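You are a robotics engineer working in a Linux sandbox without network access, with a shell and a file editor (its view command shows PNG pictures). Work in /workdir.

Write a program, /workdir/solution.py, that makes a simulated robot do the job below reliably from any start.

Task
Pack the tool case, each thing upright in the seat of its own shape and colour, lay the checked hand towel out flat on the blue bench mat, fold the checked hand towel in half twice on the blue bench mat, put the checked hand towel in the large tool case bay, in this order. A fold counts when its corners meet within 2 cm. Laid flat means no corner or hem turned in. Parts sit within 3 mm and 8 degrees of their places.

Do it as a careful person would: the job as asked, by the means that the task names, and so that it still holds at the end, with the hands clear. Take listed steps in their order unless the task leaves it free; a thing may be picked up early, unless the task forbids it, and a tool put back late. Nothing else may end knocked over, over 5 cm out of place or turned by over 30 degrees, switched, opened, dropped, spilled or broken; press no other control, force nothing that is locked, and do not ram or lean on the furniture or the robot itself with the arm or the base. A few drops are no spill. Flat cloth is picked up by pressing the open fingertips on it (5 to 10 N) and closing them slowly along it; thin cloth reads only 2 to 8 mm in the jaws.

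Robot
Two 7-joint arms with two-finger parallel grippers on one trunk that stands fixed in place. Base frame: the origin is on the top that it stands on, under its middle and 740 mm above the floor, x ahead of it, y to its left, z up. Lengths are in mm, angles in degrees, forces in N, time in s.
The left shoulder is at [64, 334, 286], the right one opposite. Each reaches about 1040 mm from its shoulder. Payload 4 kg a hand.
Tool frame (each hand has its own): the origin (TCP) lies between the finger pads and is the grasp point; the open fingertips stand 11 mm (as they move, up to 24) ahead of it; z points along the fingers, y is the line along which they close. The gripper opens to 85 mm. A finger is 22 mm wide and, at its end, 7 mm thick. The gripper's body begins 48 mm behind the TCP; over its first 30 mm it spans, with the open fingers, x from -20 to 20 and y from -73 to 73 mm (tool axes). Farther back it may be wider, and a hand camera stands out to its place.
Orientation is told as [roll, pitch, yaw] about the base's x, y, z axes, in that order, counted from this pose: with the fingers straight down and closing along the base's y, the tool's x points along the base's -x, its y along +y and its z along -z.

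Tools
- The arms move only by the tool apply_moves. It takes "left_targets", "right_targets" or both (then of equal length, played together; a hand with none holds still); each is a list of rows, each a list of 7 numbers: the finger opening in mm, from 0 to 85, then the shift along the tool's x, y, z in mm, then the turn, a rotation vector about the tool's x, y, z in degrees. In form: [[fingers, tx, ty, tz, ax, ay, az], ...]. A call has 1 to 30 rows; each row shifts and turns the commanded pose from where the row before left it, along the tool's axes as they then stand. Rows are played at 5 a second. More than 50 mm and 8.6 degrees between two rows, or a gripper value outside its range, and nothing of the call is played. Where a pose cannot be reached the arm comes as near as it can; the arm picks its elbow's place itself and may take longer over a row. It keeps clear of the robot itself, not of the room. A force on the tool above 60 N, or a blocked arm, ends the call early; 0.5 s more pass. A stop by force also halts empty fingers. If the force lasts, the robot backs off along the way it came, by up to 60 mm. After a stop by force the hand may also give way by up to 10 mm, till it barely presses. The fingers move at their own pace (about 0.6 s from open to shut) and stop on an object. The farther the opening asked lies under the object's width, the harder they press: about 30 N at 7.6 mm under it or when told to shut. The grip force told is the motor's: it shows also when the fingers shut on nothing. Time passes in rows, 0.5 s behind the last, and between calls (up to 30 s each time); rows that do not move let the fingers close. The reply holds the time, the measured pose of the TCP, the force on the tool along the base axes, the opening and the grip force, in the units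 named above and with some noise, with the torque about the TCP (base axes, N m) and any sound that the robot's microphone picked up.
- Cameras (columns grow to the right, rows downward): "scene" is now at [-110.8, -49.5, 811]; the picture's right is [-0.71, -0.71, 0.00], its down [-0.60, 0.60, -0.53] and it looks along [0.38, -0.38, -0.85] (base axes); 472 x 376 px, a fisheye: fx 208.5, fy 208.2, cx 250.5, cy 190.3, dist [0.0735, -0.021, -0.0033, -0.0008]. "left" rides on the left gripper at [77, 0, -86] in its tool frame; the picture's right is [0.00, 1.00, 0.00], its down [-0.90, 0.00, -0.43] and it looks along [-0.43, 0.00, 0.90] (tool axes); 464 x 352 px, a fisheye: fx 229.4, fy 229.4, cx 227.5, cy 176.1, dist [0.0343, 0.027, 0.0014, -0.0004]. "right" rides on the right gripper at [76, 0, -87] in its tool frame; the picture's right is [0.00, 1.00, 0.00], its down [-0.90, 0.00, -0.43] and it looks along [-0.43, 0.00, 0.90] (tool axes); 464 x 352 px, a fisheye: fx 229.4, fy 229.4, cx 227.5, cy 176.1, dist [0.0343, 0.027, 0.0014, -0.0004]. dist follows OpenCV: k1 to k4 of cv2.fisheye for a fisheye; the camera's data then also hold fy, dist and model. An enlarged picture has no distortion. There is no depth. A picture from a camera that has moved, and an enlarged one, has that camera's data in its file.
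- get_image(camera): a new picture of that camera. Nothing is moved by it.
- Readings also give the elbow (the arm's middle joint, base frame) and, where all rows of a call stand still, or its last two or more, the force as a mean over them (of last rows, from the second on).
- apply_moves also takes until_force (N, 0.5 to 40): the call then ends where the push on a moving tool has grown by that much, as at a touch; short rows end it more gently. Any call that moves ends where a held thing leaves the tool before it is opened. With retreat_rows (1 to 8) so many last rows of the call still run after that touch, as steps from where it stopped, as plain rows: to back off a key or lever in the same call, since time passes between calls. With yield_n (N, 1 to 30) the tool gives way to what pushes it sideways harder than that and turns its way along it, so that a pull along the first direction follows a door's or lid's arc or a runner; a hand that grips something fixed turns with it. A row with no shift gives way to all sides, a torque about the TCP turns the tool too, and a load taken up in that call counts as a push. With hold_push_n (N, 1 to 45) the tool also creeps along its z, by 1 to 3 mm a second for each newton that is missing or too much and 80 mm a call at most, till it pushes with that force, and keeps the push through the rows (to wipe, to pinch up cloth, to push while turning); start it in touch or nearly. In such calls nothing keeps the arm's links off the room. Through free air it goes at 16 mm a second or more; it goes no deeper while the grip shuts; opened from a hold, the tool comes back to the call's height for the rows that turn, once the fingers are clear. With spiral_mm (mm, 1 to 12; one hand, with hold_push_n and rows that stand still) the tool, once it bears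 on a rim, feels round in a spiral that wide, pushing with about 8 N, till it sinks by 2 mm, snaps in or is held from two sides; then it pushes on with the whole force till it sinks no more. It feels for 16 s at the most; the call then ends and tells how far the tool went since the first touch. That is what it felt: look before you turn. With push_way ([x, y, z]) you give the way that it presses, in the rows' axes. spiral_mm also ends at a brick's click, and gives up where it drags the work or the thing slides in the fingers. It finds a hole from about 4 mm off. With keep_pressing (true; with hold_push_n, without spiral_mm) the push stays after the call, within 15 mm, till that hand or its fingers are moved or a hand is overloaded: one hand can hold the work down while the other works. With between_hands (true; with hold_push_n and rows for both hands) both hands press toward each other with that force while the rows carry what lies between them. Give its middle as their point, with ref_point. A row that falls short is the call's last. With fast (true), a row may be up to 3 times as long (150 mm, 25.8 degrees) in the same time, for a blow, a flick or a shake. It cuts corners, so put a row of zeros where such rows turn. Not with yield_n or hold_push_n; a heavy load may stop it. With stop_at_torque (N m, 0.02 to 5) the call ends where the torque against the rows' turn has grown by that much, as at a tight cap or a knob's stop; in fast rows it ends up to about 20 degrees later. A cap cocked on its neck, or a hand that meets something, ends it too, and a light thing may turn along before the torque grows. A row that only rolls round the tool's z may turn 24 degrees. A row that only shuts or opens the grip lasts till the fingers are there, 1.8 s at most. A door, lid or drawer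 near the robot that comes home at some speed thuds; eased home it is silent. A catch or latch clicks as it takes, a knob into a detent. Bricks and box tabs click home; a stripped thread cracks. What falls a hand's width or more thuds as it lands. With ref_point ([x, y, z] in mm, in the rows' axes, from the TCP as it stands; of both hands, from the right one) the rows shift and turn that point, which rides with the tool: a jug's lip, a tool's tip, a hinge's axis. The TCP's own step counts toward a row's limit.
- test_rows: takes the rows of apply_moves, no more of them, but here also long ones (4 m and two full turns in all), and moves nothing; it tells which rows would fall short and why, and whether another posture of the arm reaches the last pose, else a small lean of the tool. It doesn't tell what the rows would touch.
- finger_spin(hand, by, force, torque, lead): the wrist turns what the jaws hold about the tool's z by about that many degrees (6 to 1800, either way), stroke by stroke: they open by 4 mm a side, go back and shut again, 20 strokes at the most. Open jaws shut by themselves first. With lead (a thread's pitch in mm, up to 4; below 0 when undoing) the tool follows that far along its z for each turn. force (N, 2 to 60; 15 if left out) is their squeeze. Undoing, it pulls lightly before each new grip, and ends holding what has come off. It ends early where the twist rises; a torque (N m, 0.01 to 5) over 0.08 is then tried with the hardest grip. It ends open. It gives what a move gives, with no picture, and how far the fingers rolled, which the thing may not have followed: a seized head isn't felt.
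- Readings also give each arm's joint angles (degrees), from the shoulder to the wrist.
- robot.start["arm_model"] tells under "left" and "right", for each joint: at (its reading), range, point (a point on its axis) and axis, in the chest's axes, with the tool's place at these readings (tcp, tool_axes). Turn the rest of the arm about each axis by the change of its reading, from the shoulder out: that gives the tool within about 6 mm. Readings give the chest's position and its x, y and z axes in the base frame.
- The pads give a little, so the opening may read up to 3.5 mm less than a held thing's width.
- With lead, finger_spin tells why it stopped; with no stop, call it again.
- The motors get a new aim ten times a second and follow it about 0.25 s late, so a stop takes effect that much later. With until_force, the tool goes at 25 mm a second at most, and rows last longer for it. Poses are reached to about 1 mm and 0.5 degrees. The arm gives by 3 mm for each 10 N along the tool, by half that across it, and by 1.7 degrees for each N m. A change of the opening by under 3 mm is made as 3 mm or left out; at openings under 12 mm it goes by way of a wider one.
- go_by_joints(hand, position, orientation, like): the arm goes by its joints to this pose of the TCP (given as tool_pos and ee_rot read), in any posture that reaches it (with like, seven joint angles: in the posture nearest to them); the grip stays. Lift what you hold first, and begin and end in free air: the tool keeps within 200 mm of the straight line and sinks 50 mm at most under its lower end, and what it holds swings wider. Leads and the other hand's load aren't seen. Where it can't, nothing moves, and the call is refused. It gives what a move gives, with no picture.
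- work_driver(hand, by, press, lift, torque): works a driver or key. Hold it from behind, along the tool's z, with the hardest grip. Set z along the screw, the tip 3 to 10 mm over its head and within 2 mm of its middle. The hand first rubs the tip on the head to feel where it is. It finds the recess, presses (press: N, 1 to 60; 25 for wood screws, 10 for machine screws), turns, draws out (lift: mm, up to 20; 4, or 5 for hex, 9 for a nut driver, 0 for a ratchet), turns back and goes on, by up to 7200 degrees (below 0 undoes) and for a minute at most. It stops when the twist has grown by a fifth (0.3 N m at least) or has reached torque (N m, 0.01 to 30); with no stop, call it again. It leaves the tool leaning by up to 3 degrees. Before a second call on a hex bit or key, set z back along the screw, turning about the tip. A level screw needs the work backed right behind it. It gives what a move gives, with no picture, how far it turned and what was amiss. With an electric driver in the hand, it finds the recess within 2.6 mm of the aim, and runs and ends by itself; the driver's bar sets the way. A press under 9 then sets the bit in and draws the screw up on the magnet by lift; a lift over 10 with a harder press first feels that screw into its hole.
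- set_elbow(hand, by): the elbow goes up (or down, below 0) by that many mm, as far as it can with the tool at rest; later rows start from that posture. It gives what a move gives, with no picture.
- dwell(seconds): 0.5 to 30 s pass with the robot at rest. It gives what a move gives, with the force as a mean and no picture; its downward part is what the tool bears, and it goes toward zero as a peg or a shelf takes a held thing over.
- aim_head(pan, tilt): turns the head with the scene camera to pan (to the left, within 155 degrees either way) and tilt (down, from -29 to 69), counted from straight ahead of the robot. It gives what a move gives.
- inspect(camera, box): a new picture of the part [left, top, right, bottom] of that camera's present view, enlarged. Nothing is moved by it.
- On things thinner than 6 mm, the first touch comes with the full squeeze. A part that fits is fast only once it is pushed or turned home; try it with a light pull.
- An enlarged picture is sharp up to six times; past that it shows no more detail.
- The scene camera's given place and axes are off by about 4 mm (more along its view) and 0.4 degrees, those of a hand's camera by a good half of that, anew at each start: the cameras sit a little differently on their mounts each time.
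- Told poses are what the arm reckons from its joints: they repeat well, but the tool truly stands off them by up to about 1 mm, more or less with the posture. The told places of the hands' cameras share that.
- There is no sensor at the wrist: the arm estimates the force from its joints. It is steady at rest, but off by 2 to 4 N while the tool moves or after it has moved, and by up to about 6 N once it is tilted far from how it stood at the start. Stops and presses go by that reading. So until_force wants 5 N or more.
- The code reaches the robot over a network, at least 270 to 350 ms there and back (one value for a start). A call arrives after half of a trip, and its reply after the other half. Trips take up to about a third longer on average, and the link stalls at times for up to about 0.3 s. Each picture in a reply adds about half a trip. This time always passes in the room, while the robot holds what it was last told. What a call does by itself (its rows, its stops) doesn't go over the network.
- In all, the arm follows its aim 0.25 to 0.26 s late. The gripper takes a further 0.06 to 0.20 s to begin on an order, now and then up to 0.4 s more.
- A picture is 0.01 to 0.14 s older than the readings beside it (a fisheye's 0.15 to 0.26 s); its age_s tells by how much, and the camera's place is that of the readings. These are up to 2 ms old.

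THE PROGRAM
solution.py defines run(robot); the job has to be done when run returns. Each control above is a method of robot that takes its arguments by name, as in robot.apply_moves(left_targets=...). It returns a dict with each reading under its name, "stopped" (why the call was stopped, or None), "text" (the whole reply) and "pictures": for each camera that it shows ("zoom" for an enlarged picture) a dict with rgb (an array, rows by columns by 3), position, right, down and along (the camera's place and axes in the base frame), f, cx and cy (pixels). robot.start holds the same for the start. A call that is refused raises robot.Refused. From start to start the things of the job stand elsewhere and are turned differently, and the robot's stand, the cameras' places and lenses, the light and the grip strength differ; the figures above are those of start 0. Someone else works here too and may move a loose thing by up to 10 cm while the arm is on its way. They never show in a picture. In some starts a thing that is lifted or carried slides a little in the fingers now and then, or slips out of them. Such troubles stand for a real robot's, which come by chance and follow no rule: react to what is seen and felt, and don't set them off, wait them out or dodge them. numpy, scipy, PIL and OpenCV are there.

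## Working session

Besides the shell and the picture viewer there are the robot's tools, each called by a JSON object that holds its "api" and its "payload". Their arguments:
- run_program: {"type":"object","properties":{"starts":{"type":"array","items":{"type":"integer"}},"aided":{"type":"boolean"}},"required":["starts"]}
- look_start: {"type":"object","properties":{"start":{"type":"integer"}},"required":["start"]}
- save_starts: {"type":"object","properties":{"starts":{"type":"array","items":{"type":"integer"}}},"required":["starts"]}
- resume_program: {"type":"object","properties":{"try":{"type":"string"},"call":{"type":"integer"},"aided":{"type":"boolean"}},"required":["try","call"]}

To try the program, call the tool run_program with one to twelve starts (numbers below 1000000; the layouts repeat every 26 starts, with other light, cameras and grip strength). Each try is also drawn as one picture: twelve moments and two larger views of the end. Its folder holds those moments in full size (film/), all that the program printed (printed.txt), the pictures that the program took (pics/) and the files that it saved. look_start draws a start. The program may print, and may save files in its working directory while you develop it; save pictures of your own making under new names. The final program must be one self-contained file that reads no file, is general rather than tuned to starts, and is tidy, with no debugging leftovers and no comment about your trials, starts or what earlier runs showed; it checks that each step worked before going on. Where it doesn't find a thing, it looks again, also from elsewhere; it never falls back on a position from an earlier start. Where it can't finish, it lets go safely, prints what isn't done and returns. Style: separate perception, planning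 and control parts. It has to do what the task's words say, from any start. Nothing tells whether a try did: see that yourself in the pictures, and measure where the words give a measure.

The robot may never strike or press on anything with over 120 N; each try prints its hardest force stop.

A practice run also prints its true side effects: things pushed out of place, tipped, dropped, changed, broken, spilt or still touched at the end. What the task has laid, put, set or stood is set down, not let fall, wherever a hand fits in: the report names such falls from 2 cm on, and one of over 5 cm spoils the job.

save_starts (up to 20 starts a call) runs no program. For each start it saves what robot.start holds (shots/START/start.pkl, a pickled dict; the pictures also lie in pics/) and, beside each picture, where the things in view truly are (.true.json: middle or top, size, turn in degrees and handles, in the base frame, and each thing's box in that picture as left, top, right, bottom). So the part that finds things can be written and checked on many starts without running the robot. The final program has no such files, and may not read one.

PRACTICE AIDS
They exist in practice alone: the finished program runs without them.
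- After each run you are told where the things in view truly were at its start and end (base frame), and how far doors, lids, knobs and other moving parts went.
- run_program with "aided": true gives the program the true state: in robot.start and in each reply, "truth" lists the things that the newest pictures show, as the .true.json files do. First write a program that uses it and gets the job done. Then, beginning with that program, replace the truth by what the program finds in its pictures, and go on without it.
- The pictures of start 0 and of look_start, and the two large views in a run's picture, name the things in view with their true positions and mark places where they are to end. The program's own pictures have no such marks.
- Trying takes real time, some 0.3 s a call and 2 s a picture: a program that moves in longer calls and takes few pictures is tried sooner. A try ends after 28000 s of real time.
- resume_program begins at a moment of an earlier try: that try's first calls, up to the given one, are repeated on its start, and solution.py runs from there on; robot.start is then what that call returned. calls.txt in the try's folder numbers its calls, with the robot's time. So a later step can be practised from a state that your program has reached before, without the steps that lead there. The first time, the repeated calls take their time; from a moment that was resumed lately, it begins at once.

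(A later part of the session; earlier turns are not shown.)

View /workdir/view/sheet_scene_0.png

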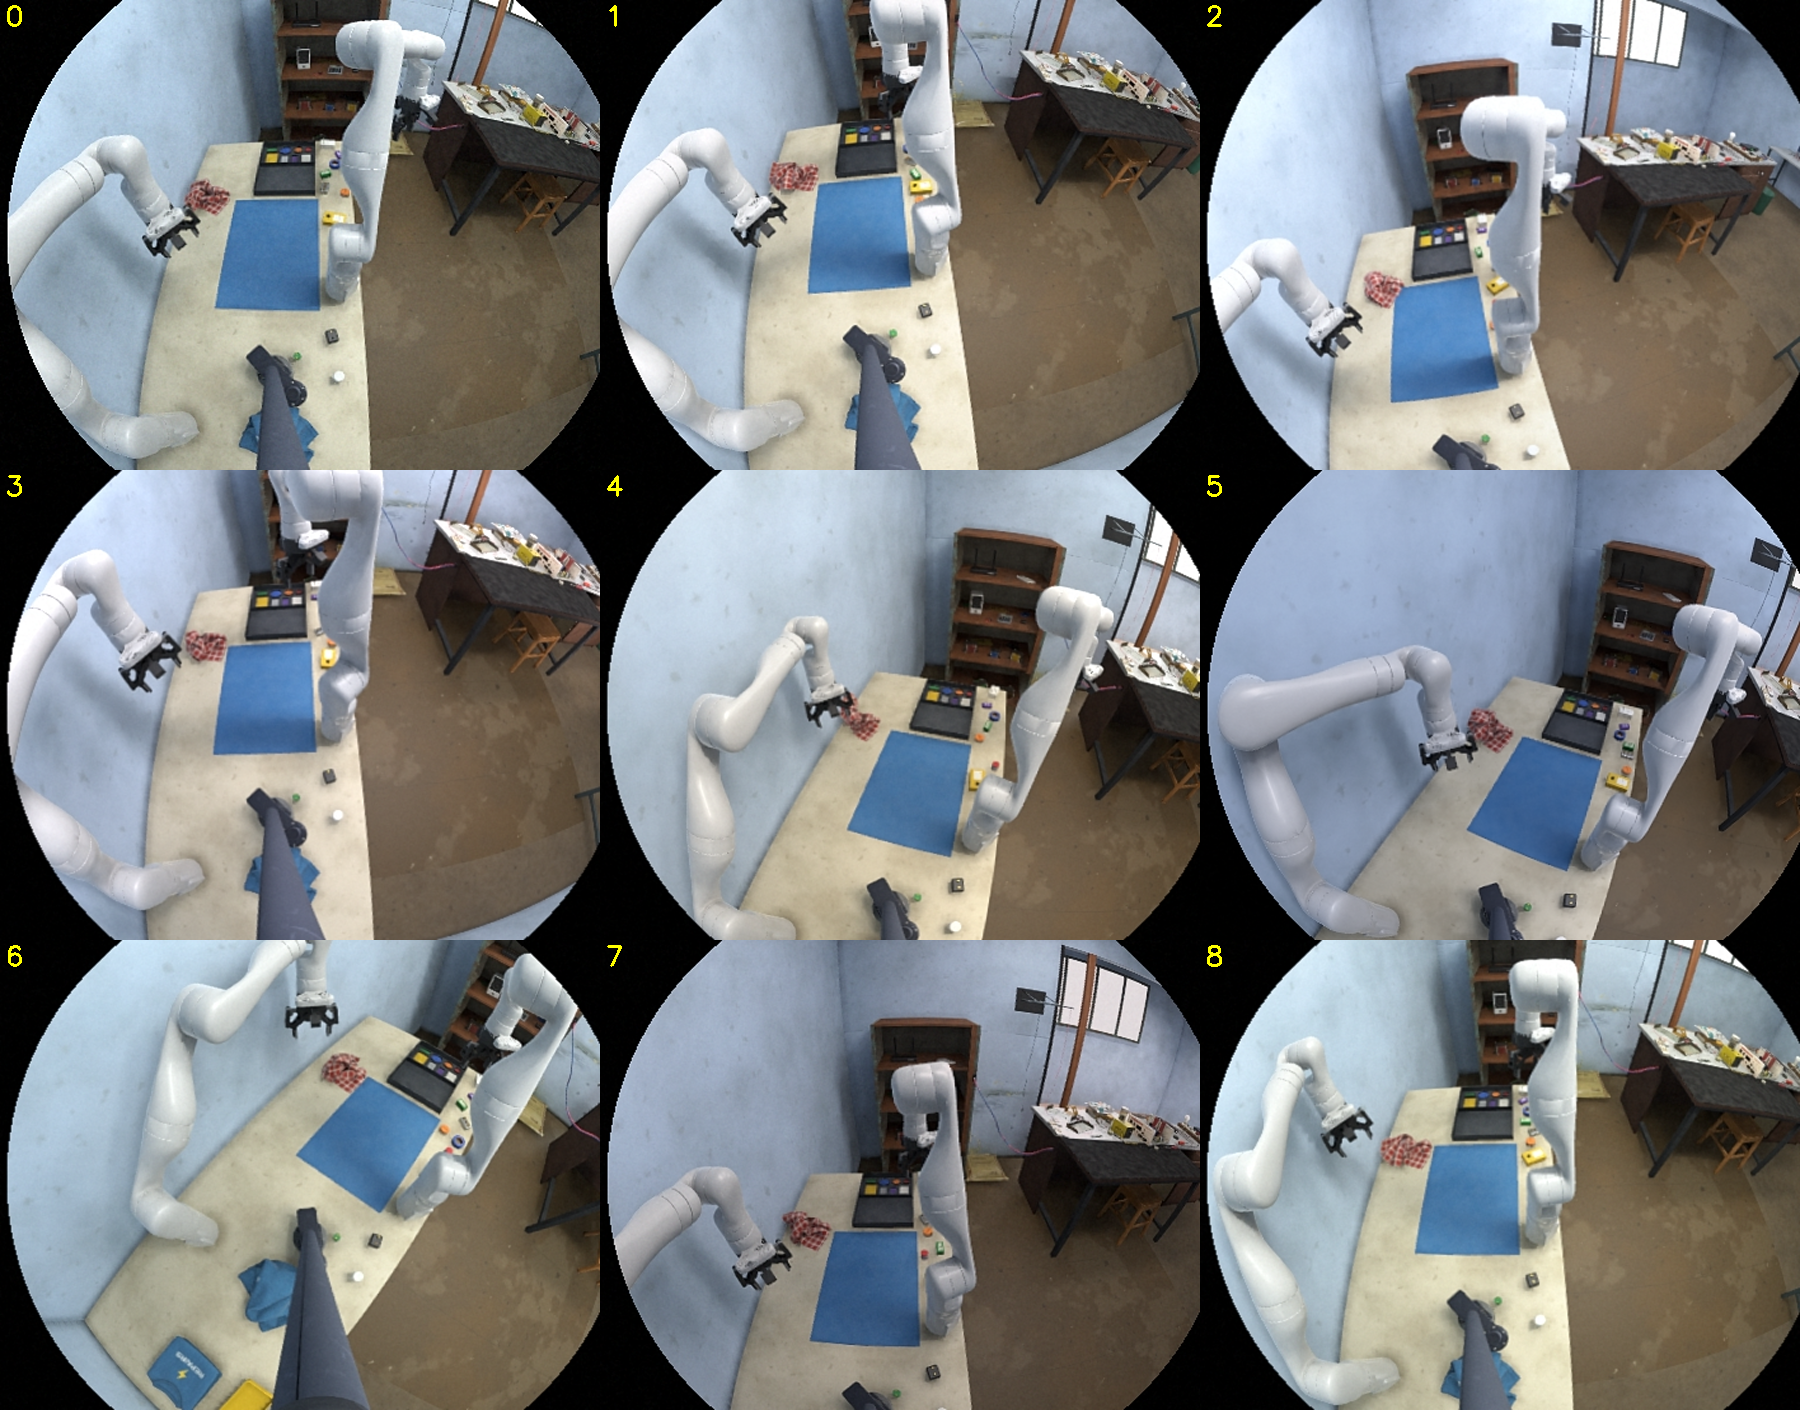

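View /workdir/view/sheet_scene_9.png

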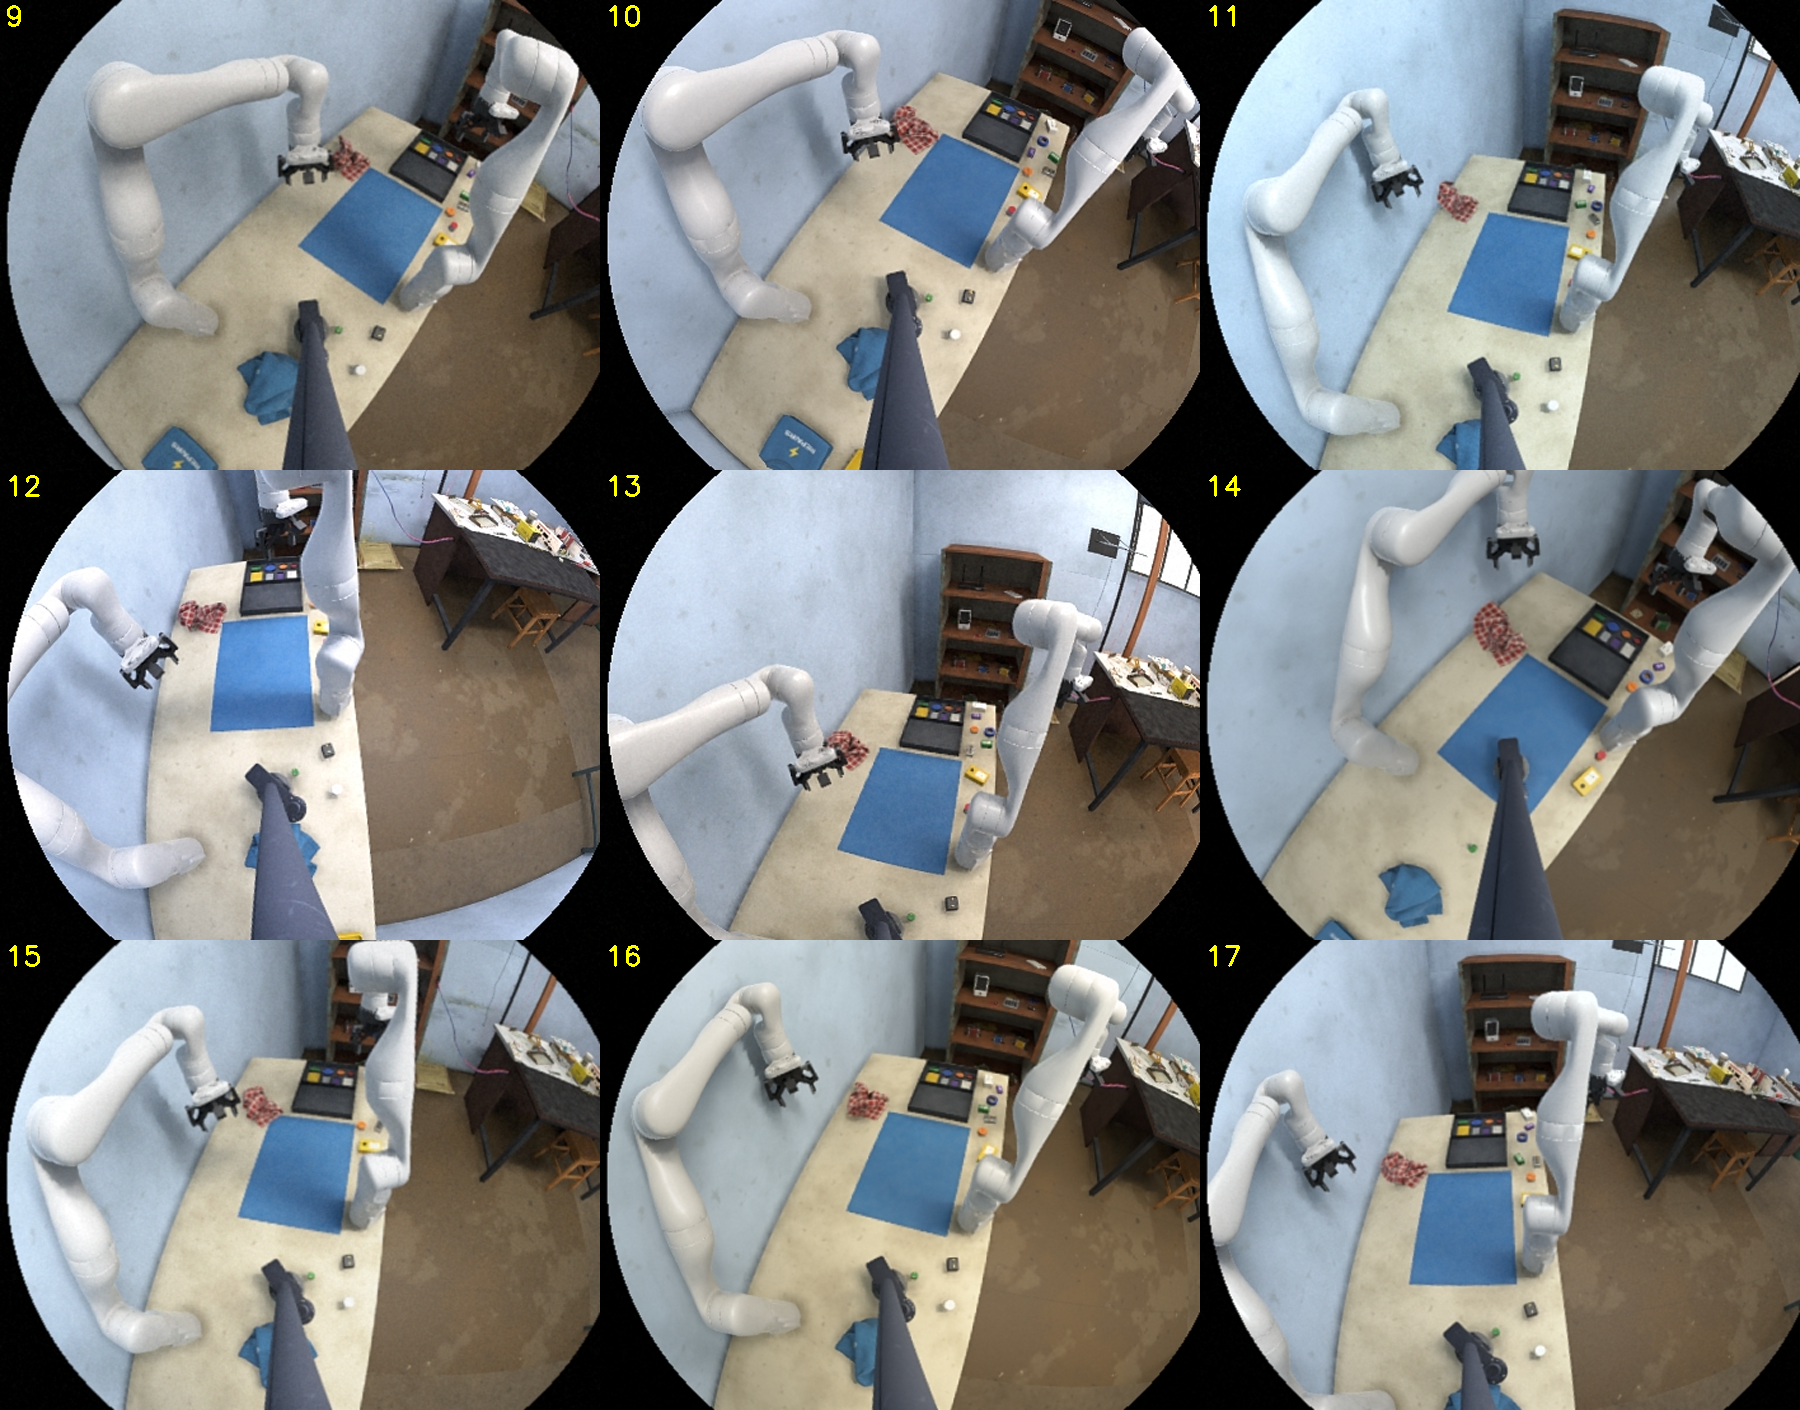

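View /workdir/view/sheet_right_0.png

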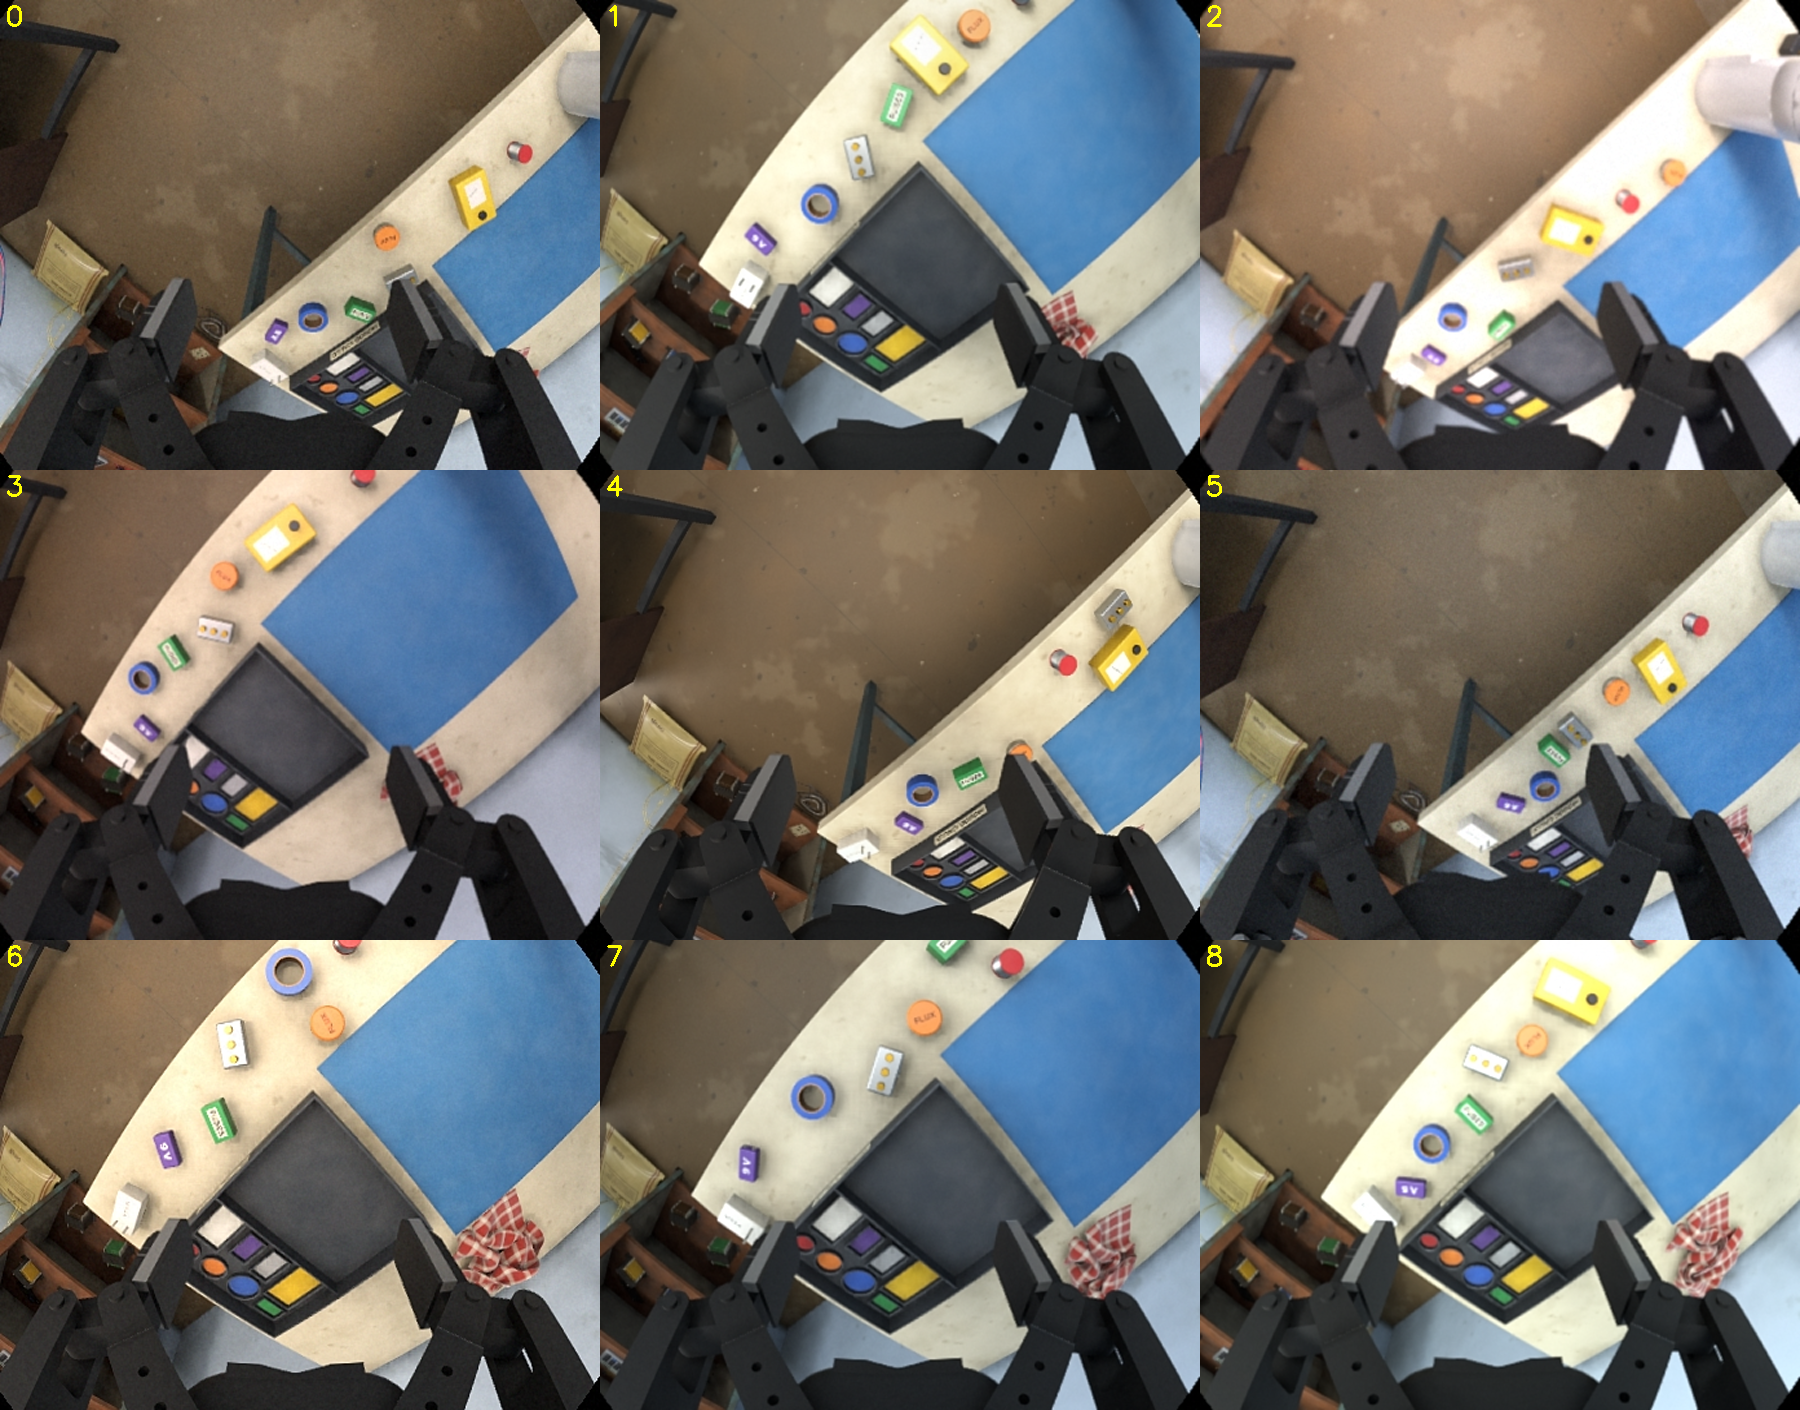

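View /workdir/view/sheet_scene_18.png

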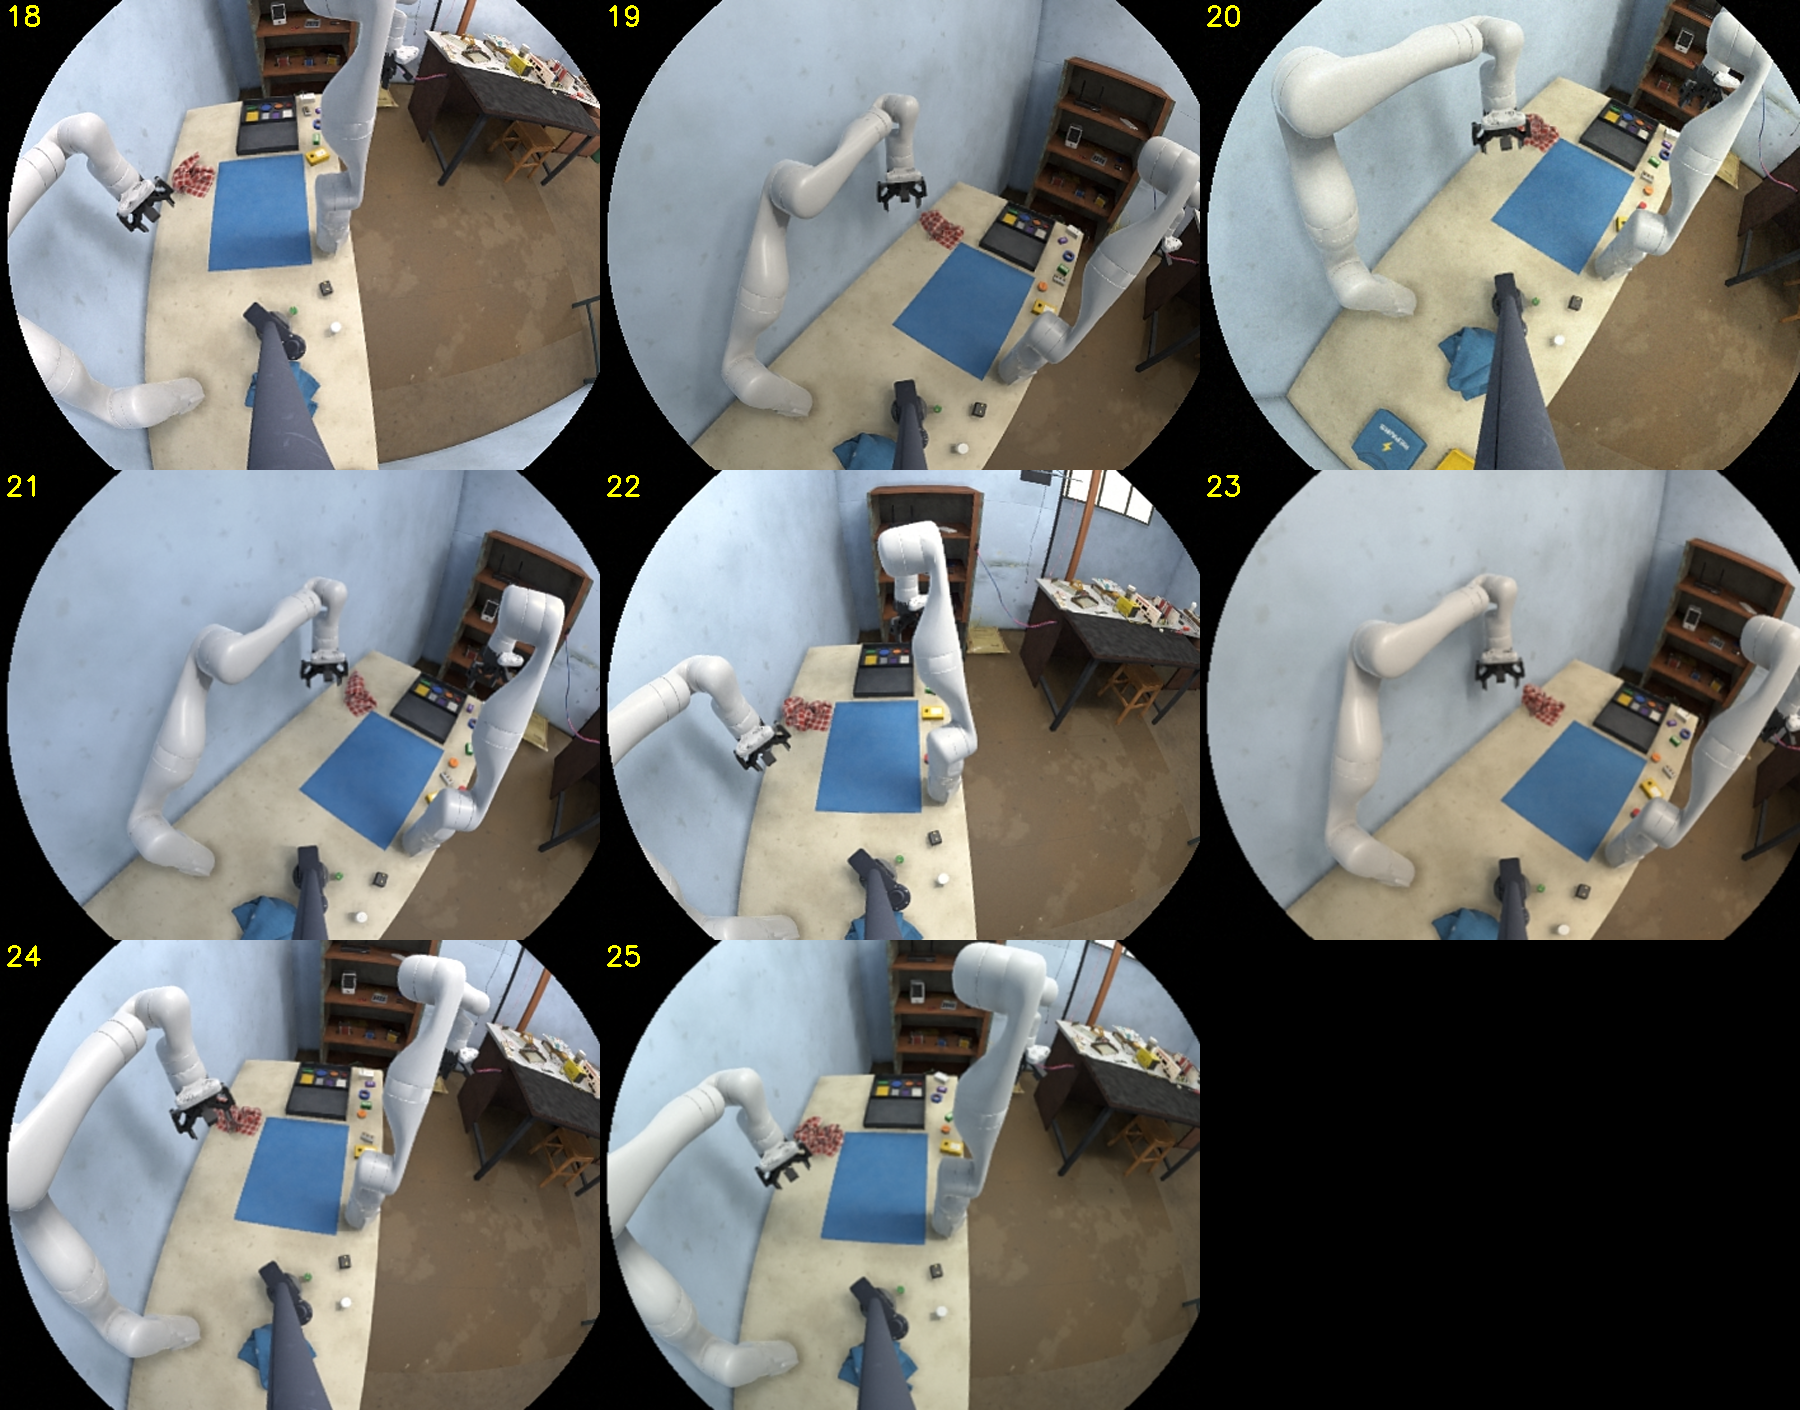

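{"api": "look_start", "payload": {"start": 14}}

```text
clock: 0.0
left_tool_pos: [538.8, -70.0, 289.1]
left_ee_rot: [0.0, 0.0, 0.0]
left_contact_force: [0.0, 0.0, 0.0]
left_moment: [0.0, 0.0, 0.0]
left_gripper_width: 85.2
left_gripper_force: 0.2
left_joint angles: [40.0, 47.6, 0.8, 37.0, -0.6, 95.3, 140.5]
left_elbow: [302.2, 134.1, 569.1]
right_tool_pos: [391.6, -490.1, 310.5]
right_ee_rot: [0.0, -0.1, 0.0]
right_contact_force: [0.0, 0.0, 0.0]
right_moment: [0.0, 0.0, 0.0]
right_gripper_width: 85.2
right_gripper_force: 0.0
right_joint angles: [5.4, 9.4, 37.4, 97.3, -5.9, 75.2, -146.9]
right_elbow: [133.0, -330.0, 699.8]
chest position: [-0.0, -0.1, 285.7]
chest axes: [[1.0, 0.0002, 0.0], [-0.0002, 1.0, 0.0], [0.0, 0.0, 1.0]]
head pan, tilt: [-6.8, 69.0]
pictures: runs/004_start14/pics/000_scene.png, runs/004_start14/pics/000_right.png, runs/004_start14/pics/000_left.png
```

{"api": "save_starts", "payload": {"starts": [26,27,40,66,52,92,118,41,1014,1040]}}

```text
shots/26: start.pkl, pics/000_scene.true.json, pics/000_right.true.json, pics/000_left.true.json
shots/27: start.pkl, pics/000_scene.true.json, pics/000_right.true.json, pics/000_left.true.json
shots/40: start.pkl, pics/000_scene.true.json, pics/000_right.true.json, pics/000_left.true.json
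shots/66: start.pkl, pics/000_scene.true.json, pics/000_right.true.json, pics/000_left.true.json
shots/52: start.pkl, pics/000_scene.true.json, pics/000_right.true.json, pics/000_left.true.json
shots/92: start.pkl, pics/000_scene.true.json, pics/000_right.true.json, pics/000_left.true.json
shots/118: start.pkl, pics/000_scene.true.json, pics/000_right.true.json, pics/000_left.true.json
shots/41: start.pkl, pics/000_scene.true.json, pics/000_right.true.json, pics/000_left.true.json
shots/1014: start.pkl, pics/000_scene.true.json, pics/000_right.true.json, pics/000_left.true.json
shots/1040: start.pkl, pics/000_scene.true.json, pics/000_right.true.json, pics/000_left.true.json
```

```bash
cd /workdir; python3 - <<'E'
import json,pickle
for s in [0,26,52,1040,1014,1,27,14,40,66,92,118,15,41]:
    th={}
    for c in ['scene','right','left']:
        for t in json.load(open(f'/workdir/shots/{s}/pics/000_{c}.true.json'))['things']: th[t['name']]=t
    d=pickle.load(open(f'/workdir/shots/{s}/start.pkl','rb'))
    print('==',s,d['left_tool_pos'],d['right_tool_pos'],d['text'].split('\n')[-1], d['pictures']['scene']['position'], d['pictures']['left']['f'],d['pictures']['left']['cx'],d['pictures']['scene']['f'])
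    for n,t in th.items():
        if n=='checked hand towel': print('   towel',t['centre'],t['top_z'],t['lies_open'],t['own_corners'])
        elif n in('blue bench mat','solder reel'): print('  ',n,t.get('centre',t.get('top')),t['size'],t['yaw'])
import cv2,numpy as np
ims=[cv2.resize(cv2.imread(f'runs/004_start14/pics/000_{c}.png'),(928,720),interpolation=cv2.INTER_CUBIC) for c in ['scene','right']]
cv2.imwrite('view/a.png',np.hstack(ims))
E
```

```text
== 0 [374.6, -37.3, 257.6] [209.3, -781.6, 304.1] head pan, tilt: [-45.2, 57.8] [-110.8  -49.5  811. ] 229.4 227.5 208.5
   solder reel [179.0, -442.0, 15.0] [28.0, 28.0, 30.0] -141.0
   towel [729.0, -229.0, 20.0] 66.0 0.26 [[720.0, -305.0, 1.0], [607.0, -207.0, 2.0], [681.0, -145.0, 23.0], [842.0, -226.0, 1.0]]
   blue bench mat [332.0, -269.0, 3.0] [456.0, 336.0] -45.0
== 26 [369.8, -70.4, 346.8] [393.8, -488.0, 342.4] head pan, tilt: [-39.9, 49.7] [-100.1  -50.1  821.3] 229.4 227.5 208.5
   solder reel [179.0, -442.0, 15.0] [28.0, 28.0, 30.0] -141.0
   towel [729.0, -229.0, 20.0] 66.0 0.26 [[720.0, -305.0, 1.0], [607.0, -207.0, 2.0], [681.0, -145.0, 23.0], [842.0, -226.0, 1.0]]
   blue bench mat [332.0, -269.0, 3.0] [456.0, 336.0] -45.0
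== 52 [453.2, -76.7, 346.8] [169.6, -662.5, 329.0] head pan, tilt: [-30.9, 54.9] [-97.4 -37.6 814.6] 229.4 227.5 208.5
   solder reel [179.0, -442.0, 15.0] [28.0, 28.0, 30.0] -141.0
   towel [729.0, -229.0, 20.0] 66.0 0.26 [[720.0, -305.0, 1.0], [607.0, -207.0, 2.0], [681.0, -145.0, 23.0], [842.0, -226.0, 1.0]]
   blue bench mat [332.0, -269.0, 3.0] [456.0, 336.0] -45.0
== 1040 [375.2, -30.2, 273.9] [206.4, -781.1, 290.9] head pan, tilt: [-33.8, 57.3] [-101.5  -39.1  811.5] 229.4 227.5 208.5
   solder reel [179.0, -442.0, 15.0] [28.0, 28.0, 30.0] -141.0
   towel [729.0, -229.0, 20.0] 66.0 0.26 [[720.0, -305.0, 1.0], [607.0, -207.0, 2.0], [681.0, -145.0, 23.0], [842.0, -226.0, 1.0]]
   blue bench mat [332.0, -269.0, 3.0] [456.0, 336.0] -45.0
== 1014 [540.7, -59.2, 291.0] [172.8, -661.0, 316.9] head pan, tilt: [-26.9, 39.4] [-83.  -39.1 836.2] 229.4 227.5 208.5
   solder reel [179.0, -442.0, 15.0] [28.0, 28.0, 30.0] -141.0
   towel [729.0, -229.0, 20.0] 66.0 0.26 [[720.0, -305.0, 1.0], [607.0, -207.0, 2.0], [681.0, -145.0, 23.0], [842.0, -226.0, 1.0]]
   blue bench mat [332.0, -269.0, 3.0] [456.0, 336.0] -45.0
== 1 [373.9, -43.6, 252.2] [400.1, -585.0, 293.9] head pan, tilt: [-50.3, 62.5] [-118.9  -49.5  805.4] 229.4 227.5 208.5
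   solder reel [183.0, -431.0, 15.0] [28.0, 28.0, 30.0] -160.0
   towel [736.0, -272.0, 18.0] 60.0 0.31 [[732.0, -341.0, 1.0], [607.0, -272.0, 2.0], [673.0, -214.0, 22.0], [891.0, -256.0, 25.0]]
   blue bench mat [332.0, -269.0, 3.0] [456.0, 336.0] -45.0
== 27 [452.7, -79.5, 292.8] [455.8, -597.2, 242.3] head pan, tilt: [-26.4, 41.7] [-84.2 -37.7 832.7] 229.4 227.5 208.5
   solder reel [183.0, -431.0, 15.0] [28.0, 28.0, 30.0] -160.0
   towel [736.0, -272.0, 18.0] 60.0 0.31 [[732.0, -341.0, 1.0], [607.0, -272.0, 2.0], [673.0, -214.0, 22.0], [891.0, -256.0, 25.0]]
   blue bench mat [332.0, -269.0, 3.0] [456.0, 336.0] -45.0
== 14 [538.8, -70.0, 289.1] [391.6, -490.1, 310.5] head pan, tilt: [-6.8, 69.0] [-104.4   -6.7  798.6] 229.4 227.5 208.5
   solder reel [5.0, -271.0, 15.0] [28.0, 28.0, 30.0] -13.0
   towel [482.0, -15.0, 19.0] 64.0 0.29 [[478.0, -87.0, 1.0], [355.0, -3.0, 2.0], [428.0, 52.0, 3.0], [620.0, 15.0, 44.0]]
   blue bench mat [120.0, -57.0, 3.0] [456.0, 336.0] -45.0
== 40 [538.7, -68.8, 299.9] [170.3, -662.2, 333.8] head pan, tilt: [-16.3, 68.8] [-105.9  -15.8  798.8] 229.4 227.5 208.5
   solder reel [5.0, -271.0, 15.0] [28.0, 28.0, 30.0] -13.0
   towel [482.0, -15.0, 19.0] 64.0 0.29 [[478.0, -87.0, 1.0], [355.0, -3.0, 2.0], [428.0, 52.0, 3.0], [620.0, 15.0, 44.0]]
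   blue bench mat [120.0, -57.0, 3.0] [456.0, 336.0] -45.0
== 66 [543.7, -6.3, 290.0] [208.1, -781.8, 256.6] head pan, tilt: [-19.9, 68.8] [-107.1  -19.2  798.8] 229.4 227.5 208.5
   solder reel [5.0, -271.0, 15.0] [28.0, 28.0, 30.0] -13.0
   towel [482.0, -15.0, 19.0] 64.0 0.29 [[478.0, -87.0, 1.0], [355.0, -3.0, 2.0], [428.0, 52.0, 3.0], [620.0, 15.0, 44.0]]
   blue bench mat [120.0, -57.0, 3.0] [456.0, 336.0] -45.0
== 92 [542.8, -30.7, 294.1] [442.2, -609.0, 258.8] head pan, tilt: [-6.3, 54.5] [-87.   -8.1 815.1] 229.4 227.5 208.5
   solder reel [5.0, -271.0, 15.0] [28.0, 28.0, 30.0] -13.0
   towel [482.0, -15.0, 19.0] 64.0 0.29 [[478.0, -87.0, 1.0], [355.0, -3.0, 2.0], [428.0, 52.0, 3.0], [620.0, 15.0, 44.0]]
   blue bench mat [120.0, -57.0, 3.0] [456.0, 336.0] -45.0
== 118 [538.1, -75.1, 304.6] [383.3, -533.6, 301.7] head pan, tilt: [-37.9, 68.8] [-115.5  -34.7  798.8] 229.4 227.5 208.5
   solder reel [5.0, -271.0, 15.0] [28.0, 28.0, 30.0] -13.0
   towel [482.0, -15.0, 19.0] 64.0 0.29 [[478.0, -87.0, 1.0], [355.0, -3.0, 2.0], [428.0, 52.0, 3.0], [620.0, 15.0, 44.0]]
   blue bench mat [120.0, -57.0, 3.0] [456.0, 336.0] -45.0
== 15 [451.1, -89.8, 266.0] [433.7, -615.6, 313.5] head pan, tilt: [-35.5, 61.1] [-106.3  -38.3  807. ] 229.4 227.5 208.5
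   solder reel [206.0, -446.0, 15.0] [28.0, 28.0, 30.0] 4.0
   towel [692.0, -292.0, 19.0] 57.0 0.25 [[651.0, -366.0, 1.0], [577.0, -237.0, 2.0], [642.0, -231.0, 19.0], [774.0, -297.0, 4.0]]
   blue bench mat [332.0, -269.0, 3.0] [456.0, 336.0] -45.0
== 41 [542.1, -36.4, 326.8] [212.2, -779.8, 293.2] head pan, tilt: [-33.4, 68.8] [-112.9  -31.   798.8] 229.4 227.5 208.5
   solder reel [206.0, -445.0, 15.0] [28.0, 28.0, 30.0] 4.0
   towel [692.0, -292.0, 19.0] 57.0 0.25 [[651.0, -366.0, 1.0], [577.0, -237.0, 2.0], [642.0, -231.0, 19.0], [774.0, -297.0, 4.0]]
   blue bench mat [332.0, -269.0, 3.0] [456.0, 336.0] -45.0
```

View /workdir/view/a.png

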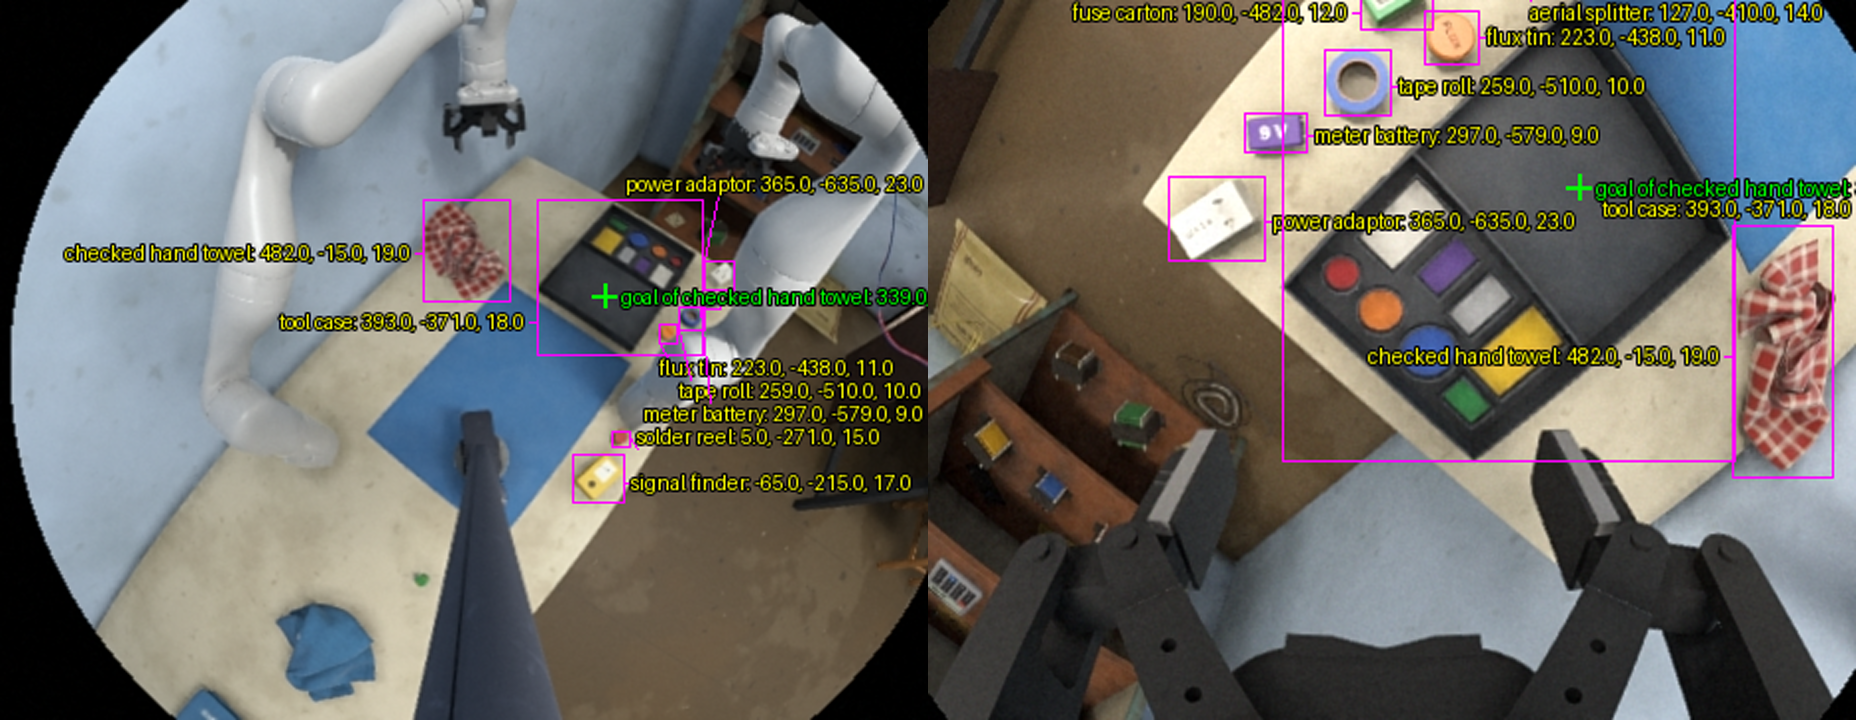

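```bash
cd /workdir; cat > solution.py <<'E'
import numpy as np, time, os, sys, pickle
from scipy.spatial.transform import Rotation as Rot
R0=np.diag([-1.,1,-1])
def pose(st,h):
    return np.array(st[h+'_tool_pos'],float), Rot.from_euler('xyz',st[h+'_ee_rot'],degrees=True).as_matrix()@R0
def rows(p0,Ra,p1,Rb,g,step=45,ang=8):
    rv=Rot.from_matrix(Ra.T@Rb).as_rotvec(degrees=True)
    n=int(max(1,np.ceil(np.linalg.norm(p1-p0)/step),np.ceil(np.linalg.norm(rv)/ang)))
    out=[];R=Ra.copy()
    for i in range(n):
        out.append([g,*(R.T@(p1-p0)/n),*(rv/n)]); R=R@Rot.from_rotvec(rv/n,degrees=True).as_matrix()
    return [[float(x) for x in r] for r in out]
def run(robot):
    print(os.getcwd(), os.listdir('.'), sys.version, [a for a in dir(robot) if not a.startswith('_')])
    try: print(os.listdir('/workdir'))
    except Exception as e: print(e)
    st=robot.start
    def go(h,p,yaw,pitch=0,g=85):
        nonlocal st
        p0,Ra=pose(st,h)
        Rb=Rot.from_euler('xyz',[0,pitch,yaw],degrees=True).as_matrix()@R0
        r=rows(p0,Ra,np.array(p,float),Rb,g)
        t=time.time()
        x=robot.test_rows(**{h+'_targets':r}); print('TEST',{k:v for k,v in x.items()},time.time()-t)
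        t=time.time()
        st=robot.apply_moves(**{h+'_targets':r})
        print(len(r),st['text'],list(st['pictures']),list(st.keys()),time.time()-t)
    go('right',[640,-640,200],-45)
    t=time.time()
    z=robot.inspect(camera='right',box=[132,20,332,170]); print(z['text'],{k:(v if k!='rgb' else v.shape) for k,v in z['pictures']['zoom'].items()},time.time()-t)
    go('right',[660,-660,120],-45)
    z=robot.inspect(camera='right',box=[60,0,400,250]); print(z['text'],{k:(v if k!='rgb' else v.shape) for k,v in z['pictures']['zoom'].items()},time.time()-t)
    go('right',[500,-720,150],-45)
    z=robot.inspect(camera='right',box=[60,0,400,250])
    go('right',[660,-270,200],0)
    z=robot.inspect(camera='right',box=[60,0,400,250])
    z=robot.get_image(camera='scene'); print(z['text'])
    z=robot.inspect(camera='scene',box=[130,100,290,260]);print(z['text'],{k:(v if k!='rgb' else v.shape) for k,v in z['pictures']['zoom'].items()},time.time()-t)
    print(z.get('truth'))
E
```

```text
(no output)
```

{"api": "run_program", "payload": {"starts": [0], "aided": true}}

```text
start 0: the program ran to its end; ended at 15 s after 14 calls; force stops 0; side effects: none; picture: runs/006_start0/film.png
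truly, at the start (base frame, mm): solder reel middle [179.0, -442.0, 15.0], turned -141.0 degrees; signal finder middle [254.0, -512.0, 17.0], turned 32.0 degrees; flux tin middle [318.0, -644.0, 11.0], turned -67.0 degrees; aerial splitter middle [394.0, -606.0, 14.0], turned -60.0 degrees; fuse carton middle [450.0, -668.0, 12.0], turned -24.0 degrees; tape roll middle [467.0, -747.0, 10.0], turned -41.0 degrees; meter battery middle [501.0, -810.0, 9.0], turned -27.0 degrees; power adaptor middle [587.0, -825.0, 23.0], turned 40.0 degrees; checked hand towel middle [729.0, -229.0, 20.0], its own corners [[720.0, -305.0, 1.0], [607.0, -207.0, 2.0], [681.0, -145.0, 23.0], [842.0, -226.0, 1.0]], 26% lying open; blue bench mat top [332.0, -269.0, 3.0], turned -45.0 degrees; large tool case bay top [552.0, -530.0, 5.0], turned -45.0 degrees
truly, at the end (base frame, mm): solder reel middle [179.0, -442.0, 15.0], turned -141.0 degrees; signal finder middle [254.0, -512.0, 17.0], turned 32.0 degrees; flux tin middle [318.0, -644.0, 11.0], turned -67.0 degrees; aerial splitter middle [394.0, -606.0, 14.0], turned -60.0 degrees; fuse carton middle [450.0, -668.0, 12.0], turned -24.0 degrees; tape roll middle [467.0, -747.0, 10.0], turned -41.0 degrees; meter battery middle [501.0, -810.0, 9.0], turned -27.0 degrees; power adaptor middle [587.0, -825.0, 23.0], turned 40.0 degrees; checked hand towel middle [729.0, -229.0, 20.0], its own corners [[720.0, -305.0, 1.0], [607.0, -207.0, 2.0], [681.0, -145.0, 23.0], [842.0, -226.0, 1.0]], 26% lying open; blue bench mat top [332.0, -269.0, 3.0], turned -45.0 degrees; large tool case bay top [552.0, -530.0, 5.0], turned -45.0 degrees; tool case middle [605.0, -583.0, 18.0], turned -45.0 degrees
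eft_ee_rot', 'left_contact_force', 'left_moment', 'left_gripper_width', 'left_gripper_force', 'left_joint angles', 'left_elbow', 'right_tool_pos', 'right_ee_rot', 'right_contact_force', 'right_moment', 'right_gripper_width', 'right_gripper_force', 'right_joint angles', 'right_elbow', "right joints allow a turn about the tool's z of", 'chest position', 'chest axes', 'head pan, tilt', 'truth', 'pictures'] 1.8699419498443604
taken
2.55 times; it has an f, cx and cy of its own {'position': array([-110.8,  -49.4,  811. ]), 'right': array([-0.709 , -0.7052,  0.    ]), 'down': array([-0.5967,  0.5998, -0.5331]), 'along': array([ 0.3759, -0.3779, -0.8461]), 'f': 531.4, 'cx': 361.8, 'cy': 269.2, 'age_s': 0.23, 'rgb': (472, 472, 3)} 17.188551664352417
[{'name': 'solder reel', 'centre': [179.0, -442.0, 15.0], 'size': [28.0, 28.0, 30.0], 'yaw': -141.0, 'tilt': 0, 'foot_top_z': [0.0, 30.0]}, {'name': 'signal finder', 'centre': [254.0, -512.0, 17.0], 'size': [82.0, 52.0, 34.0], 'yaw': 32.0, 'tilt': 0, 'foot_top_z': [0.0, 34.0]}, {'name': 'flux tin', 'centre': [318.0, -644.0, 11.0], 'size': [38.0, 38.0, 22.0], 'yaw': -67.0, 'tilt': 0, 'foot_top_z': [0.0, 22.0]}, {'name': 'aerial splitter', 'centre': [394.0, -606.0, 14.0], 'size': [52.0, 30.0, 28.0], 'yaw': -60.0, 'tilt': 0, 'foot_top_z': [0.0, 28.0]}, {'name': 'fuse carton', 'centre': [450.0, -668.0, 12.0], 'size': [26.0, 46.0, 24.0], 'yaw': -24.0, 'tilt': 0, 'foot_top_z': [0.0, 24.0]}, {'name': 'tape roll', 'centre': [467.0, -747.0, 10.0], 'size': [50.0, 50.0, 19.0], 'yaw': -41.0, 'tilt': 0, 'foot_top_z': [0.0, 19.0]}, {'name': 'meter battery', 'centre': [501.0, -810.0, 9.0], 'size': [46.0, 26.0, 17.0], 'yaw': -27.0, 'tilt': 0, 'foot_top_z': [0.0, 17.0]}, {'name': 'power adaptor', 'centre': [587.0, -825.0, 23.0], 'size': [68.0, 40.0,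 46.0], 'yaw': 40.0, 'tilt': 0, 'foot_top_z': [0.0, 46.0]}, {'name': 'checked hand towel', 'centre': [729.0, -229.0, 20.0], 'corners': [[858.0, -231.0, 1.0], [782.0, -153.0, 24.0], [607.0, -207.0, 2.0], [672.0, -318.0, 4.0]], 'top_z': 66.0, 'own_corners': [[720.0, -305.0, 1.0], [607.0, -207.0, 2.0], [681.0, -145.0, 23.0], [842.0, -226.0, 1.0]], 'lies_open': 0.26}, {'name': 'blue bench mat', 'top': [332.0, -269.0, 3.0], 'size': [456.0, 336.0], 'yaw': -45.0}, {'name': 'large tool case bay', 'top': [552.0, -530.0, 5.0], 'size': [172.0, 240.0], 'yaw': -45.0}, {'name': 'tool case', 'centre': [605.0, -583.0, 18.0], 'size': [330.0, 250.0, 36.0], 'yaw': -45.0, 'tilt': 0, 'foot_top_z': [0.0, 36.0]}]
```

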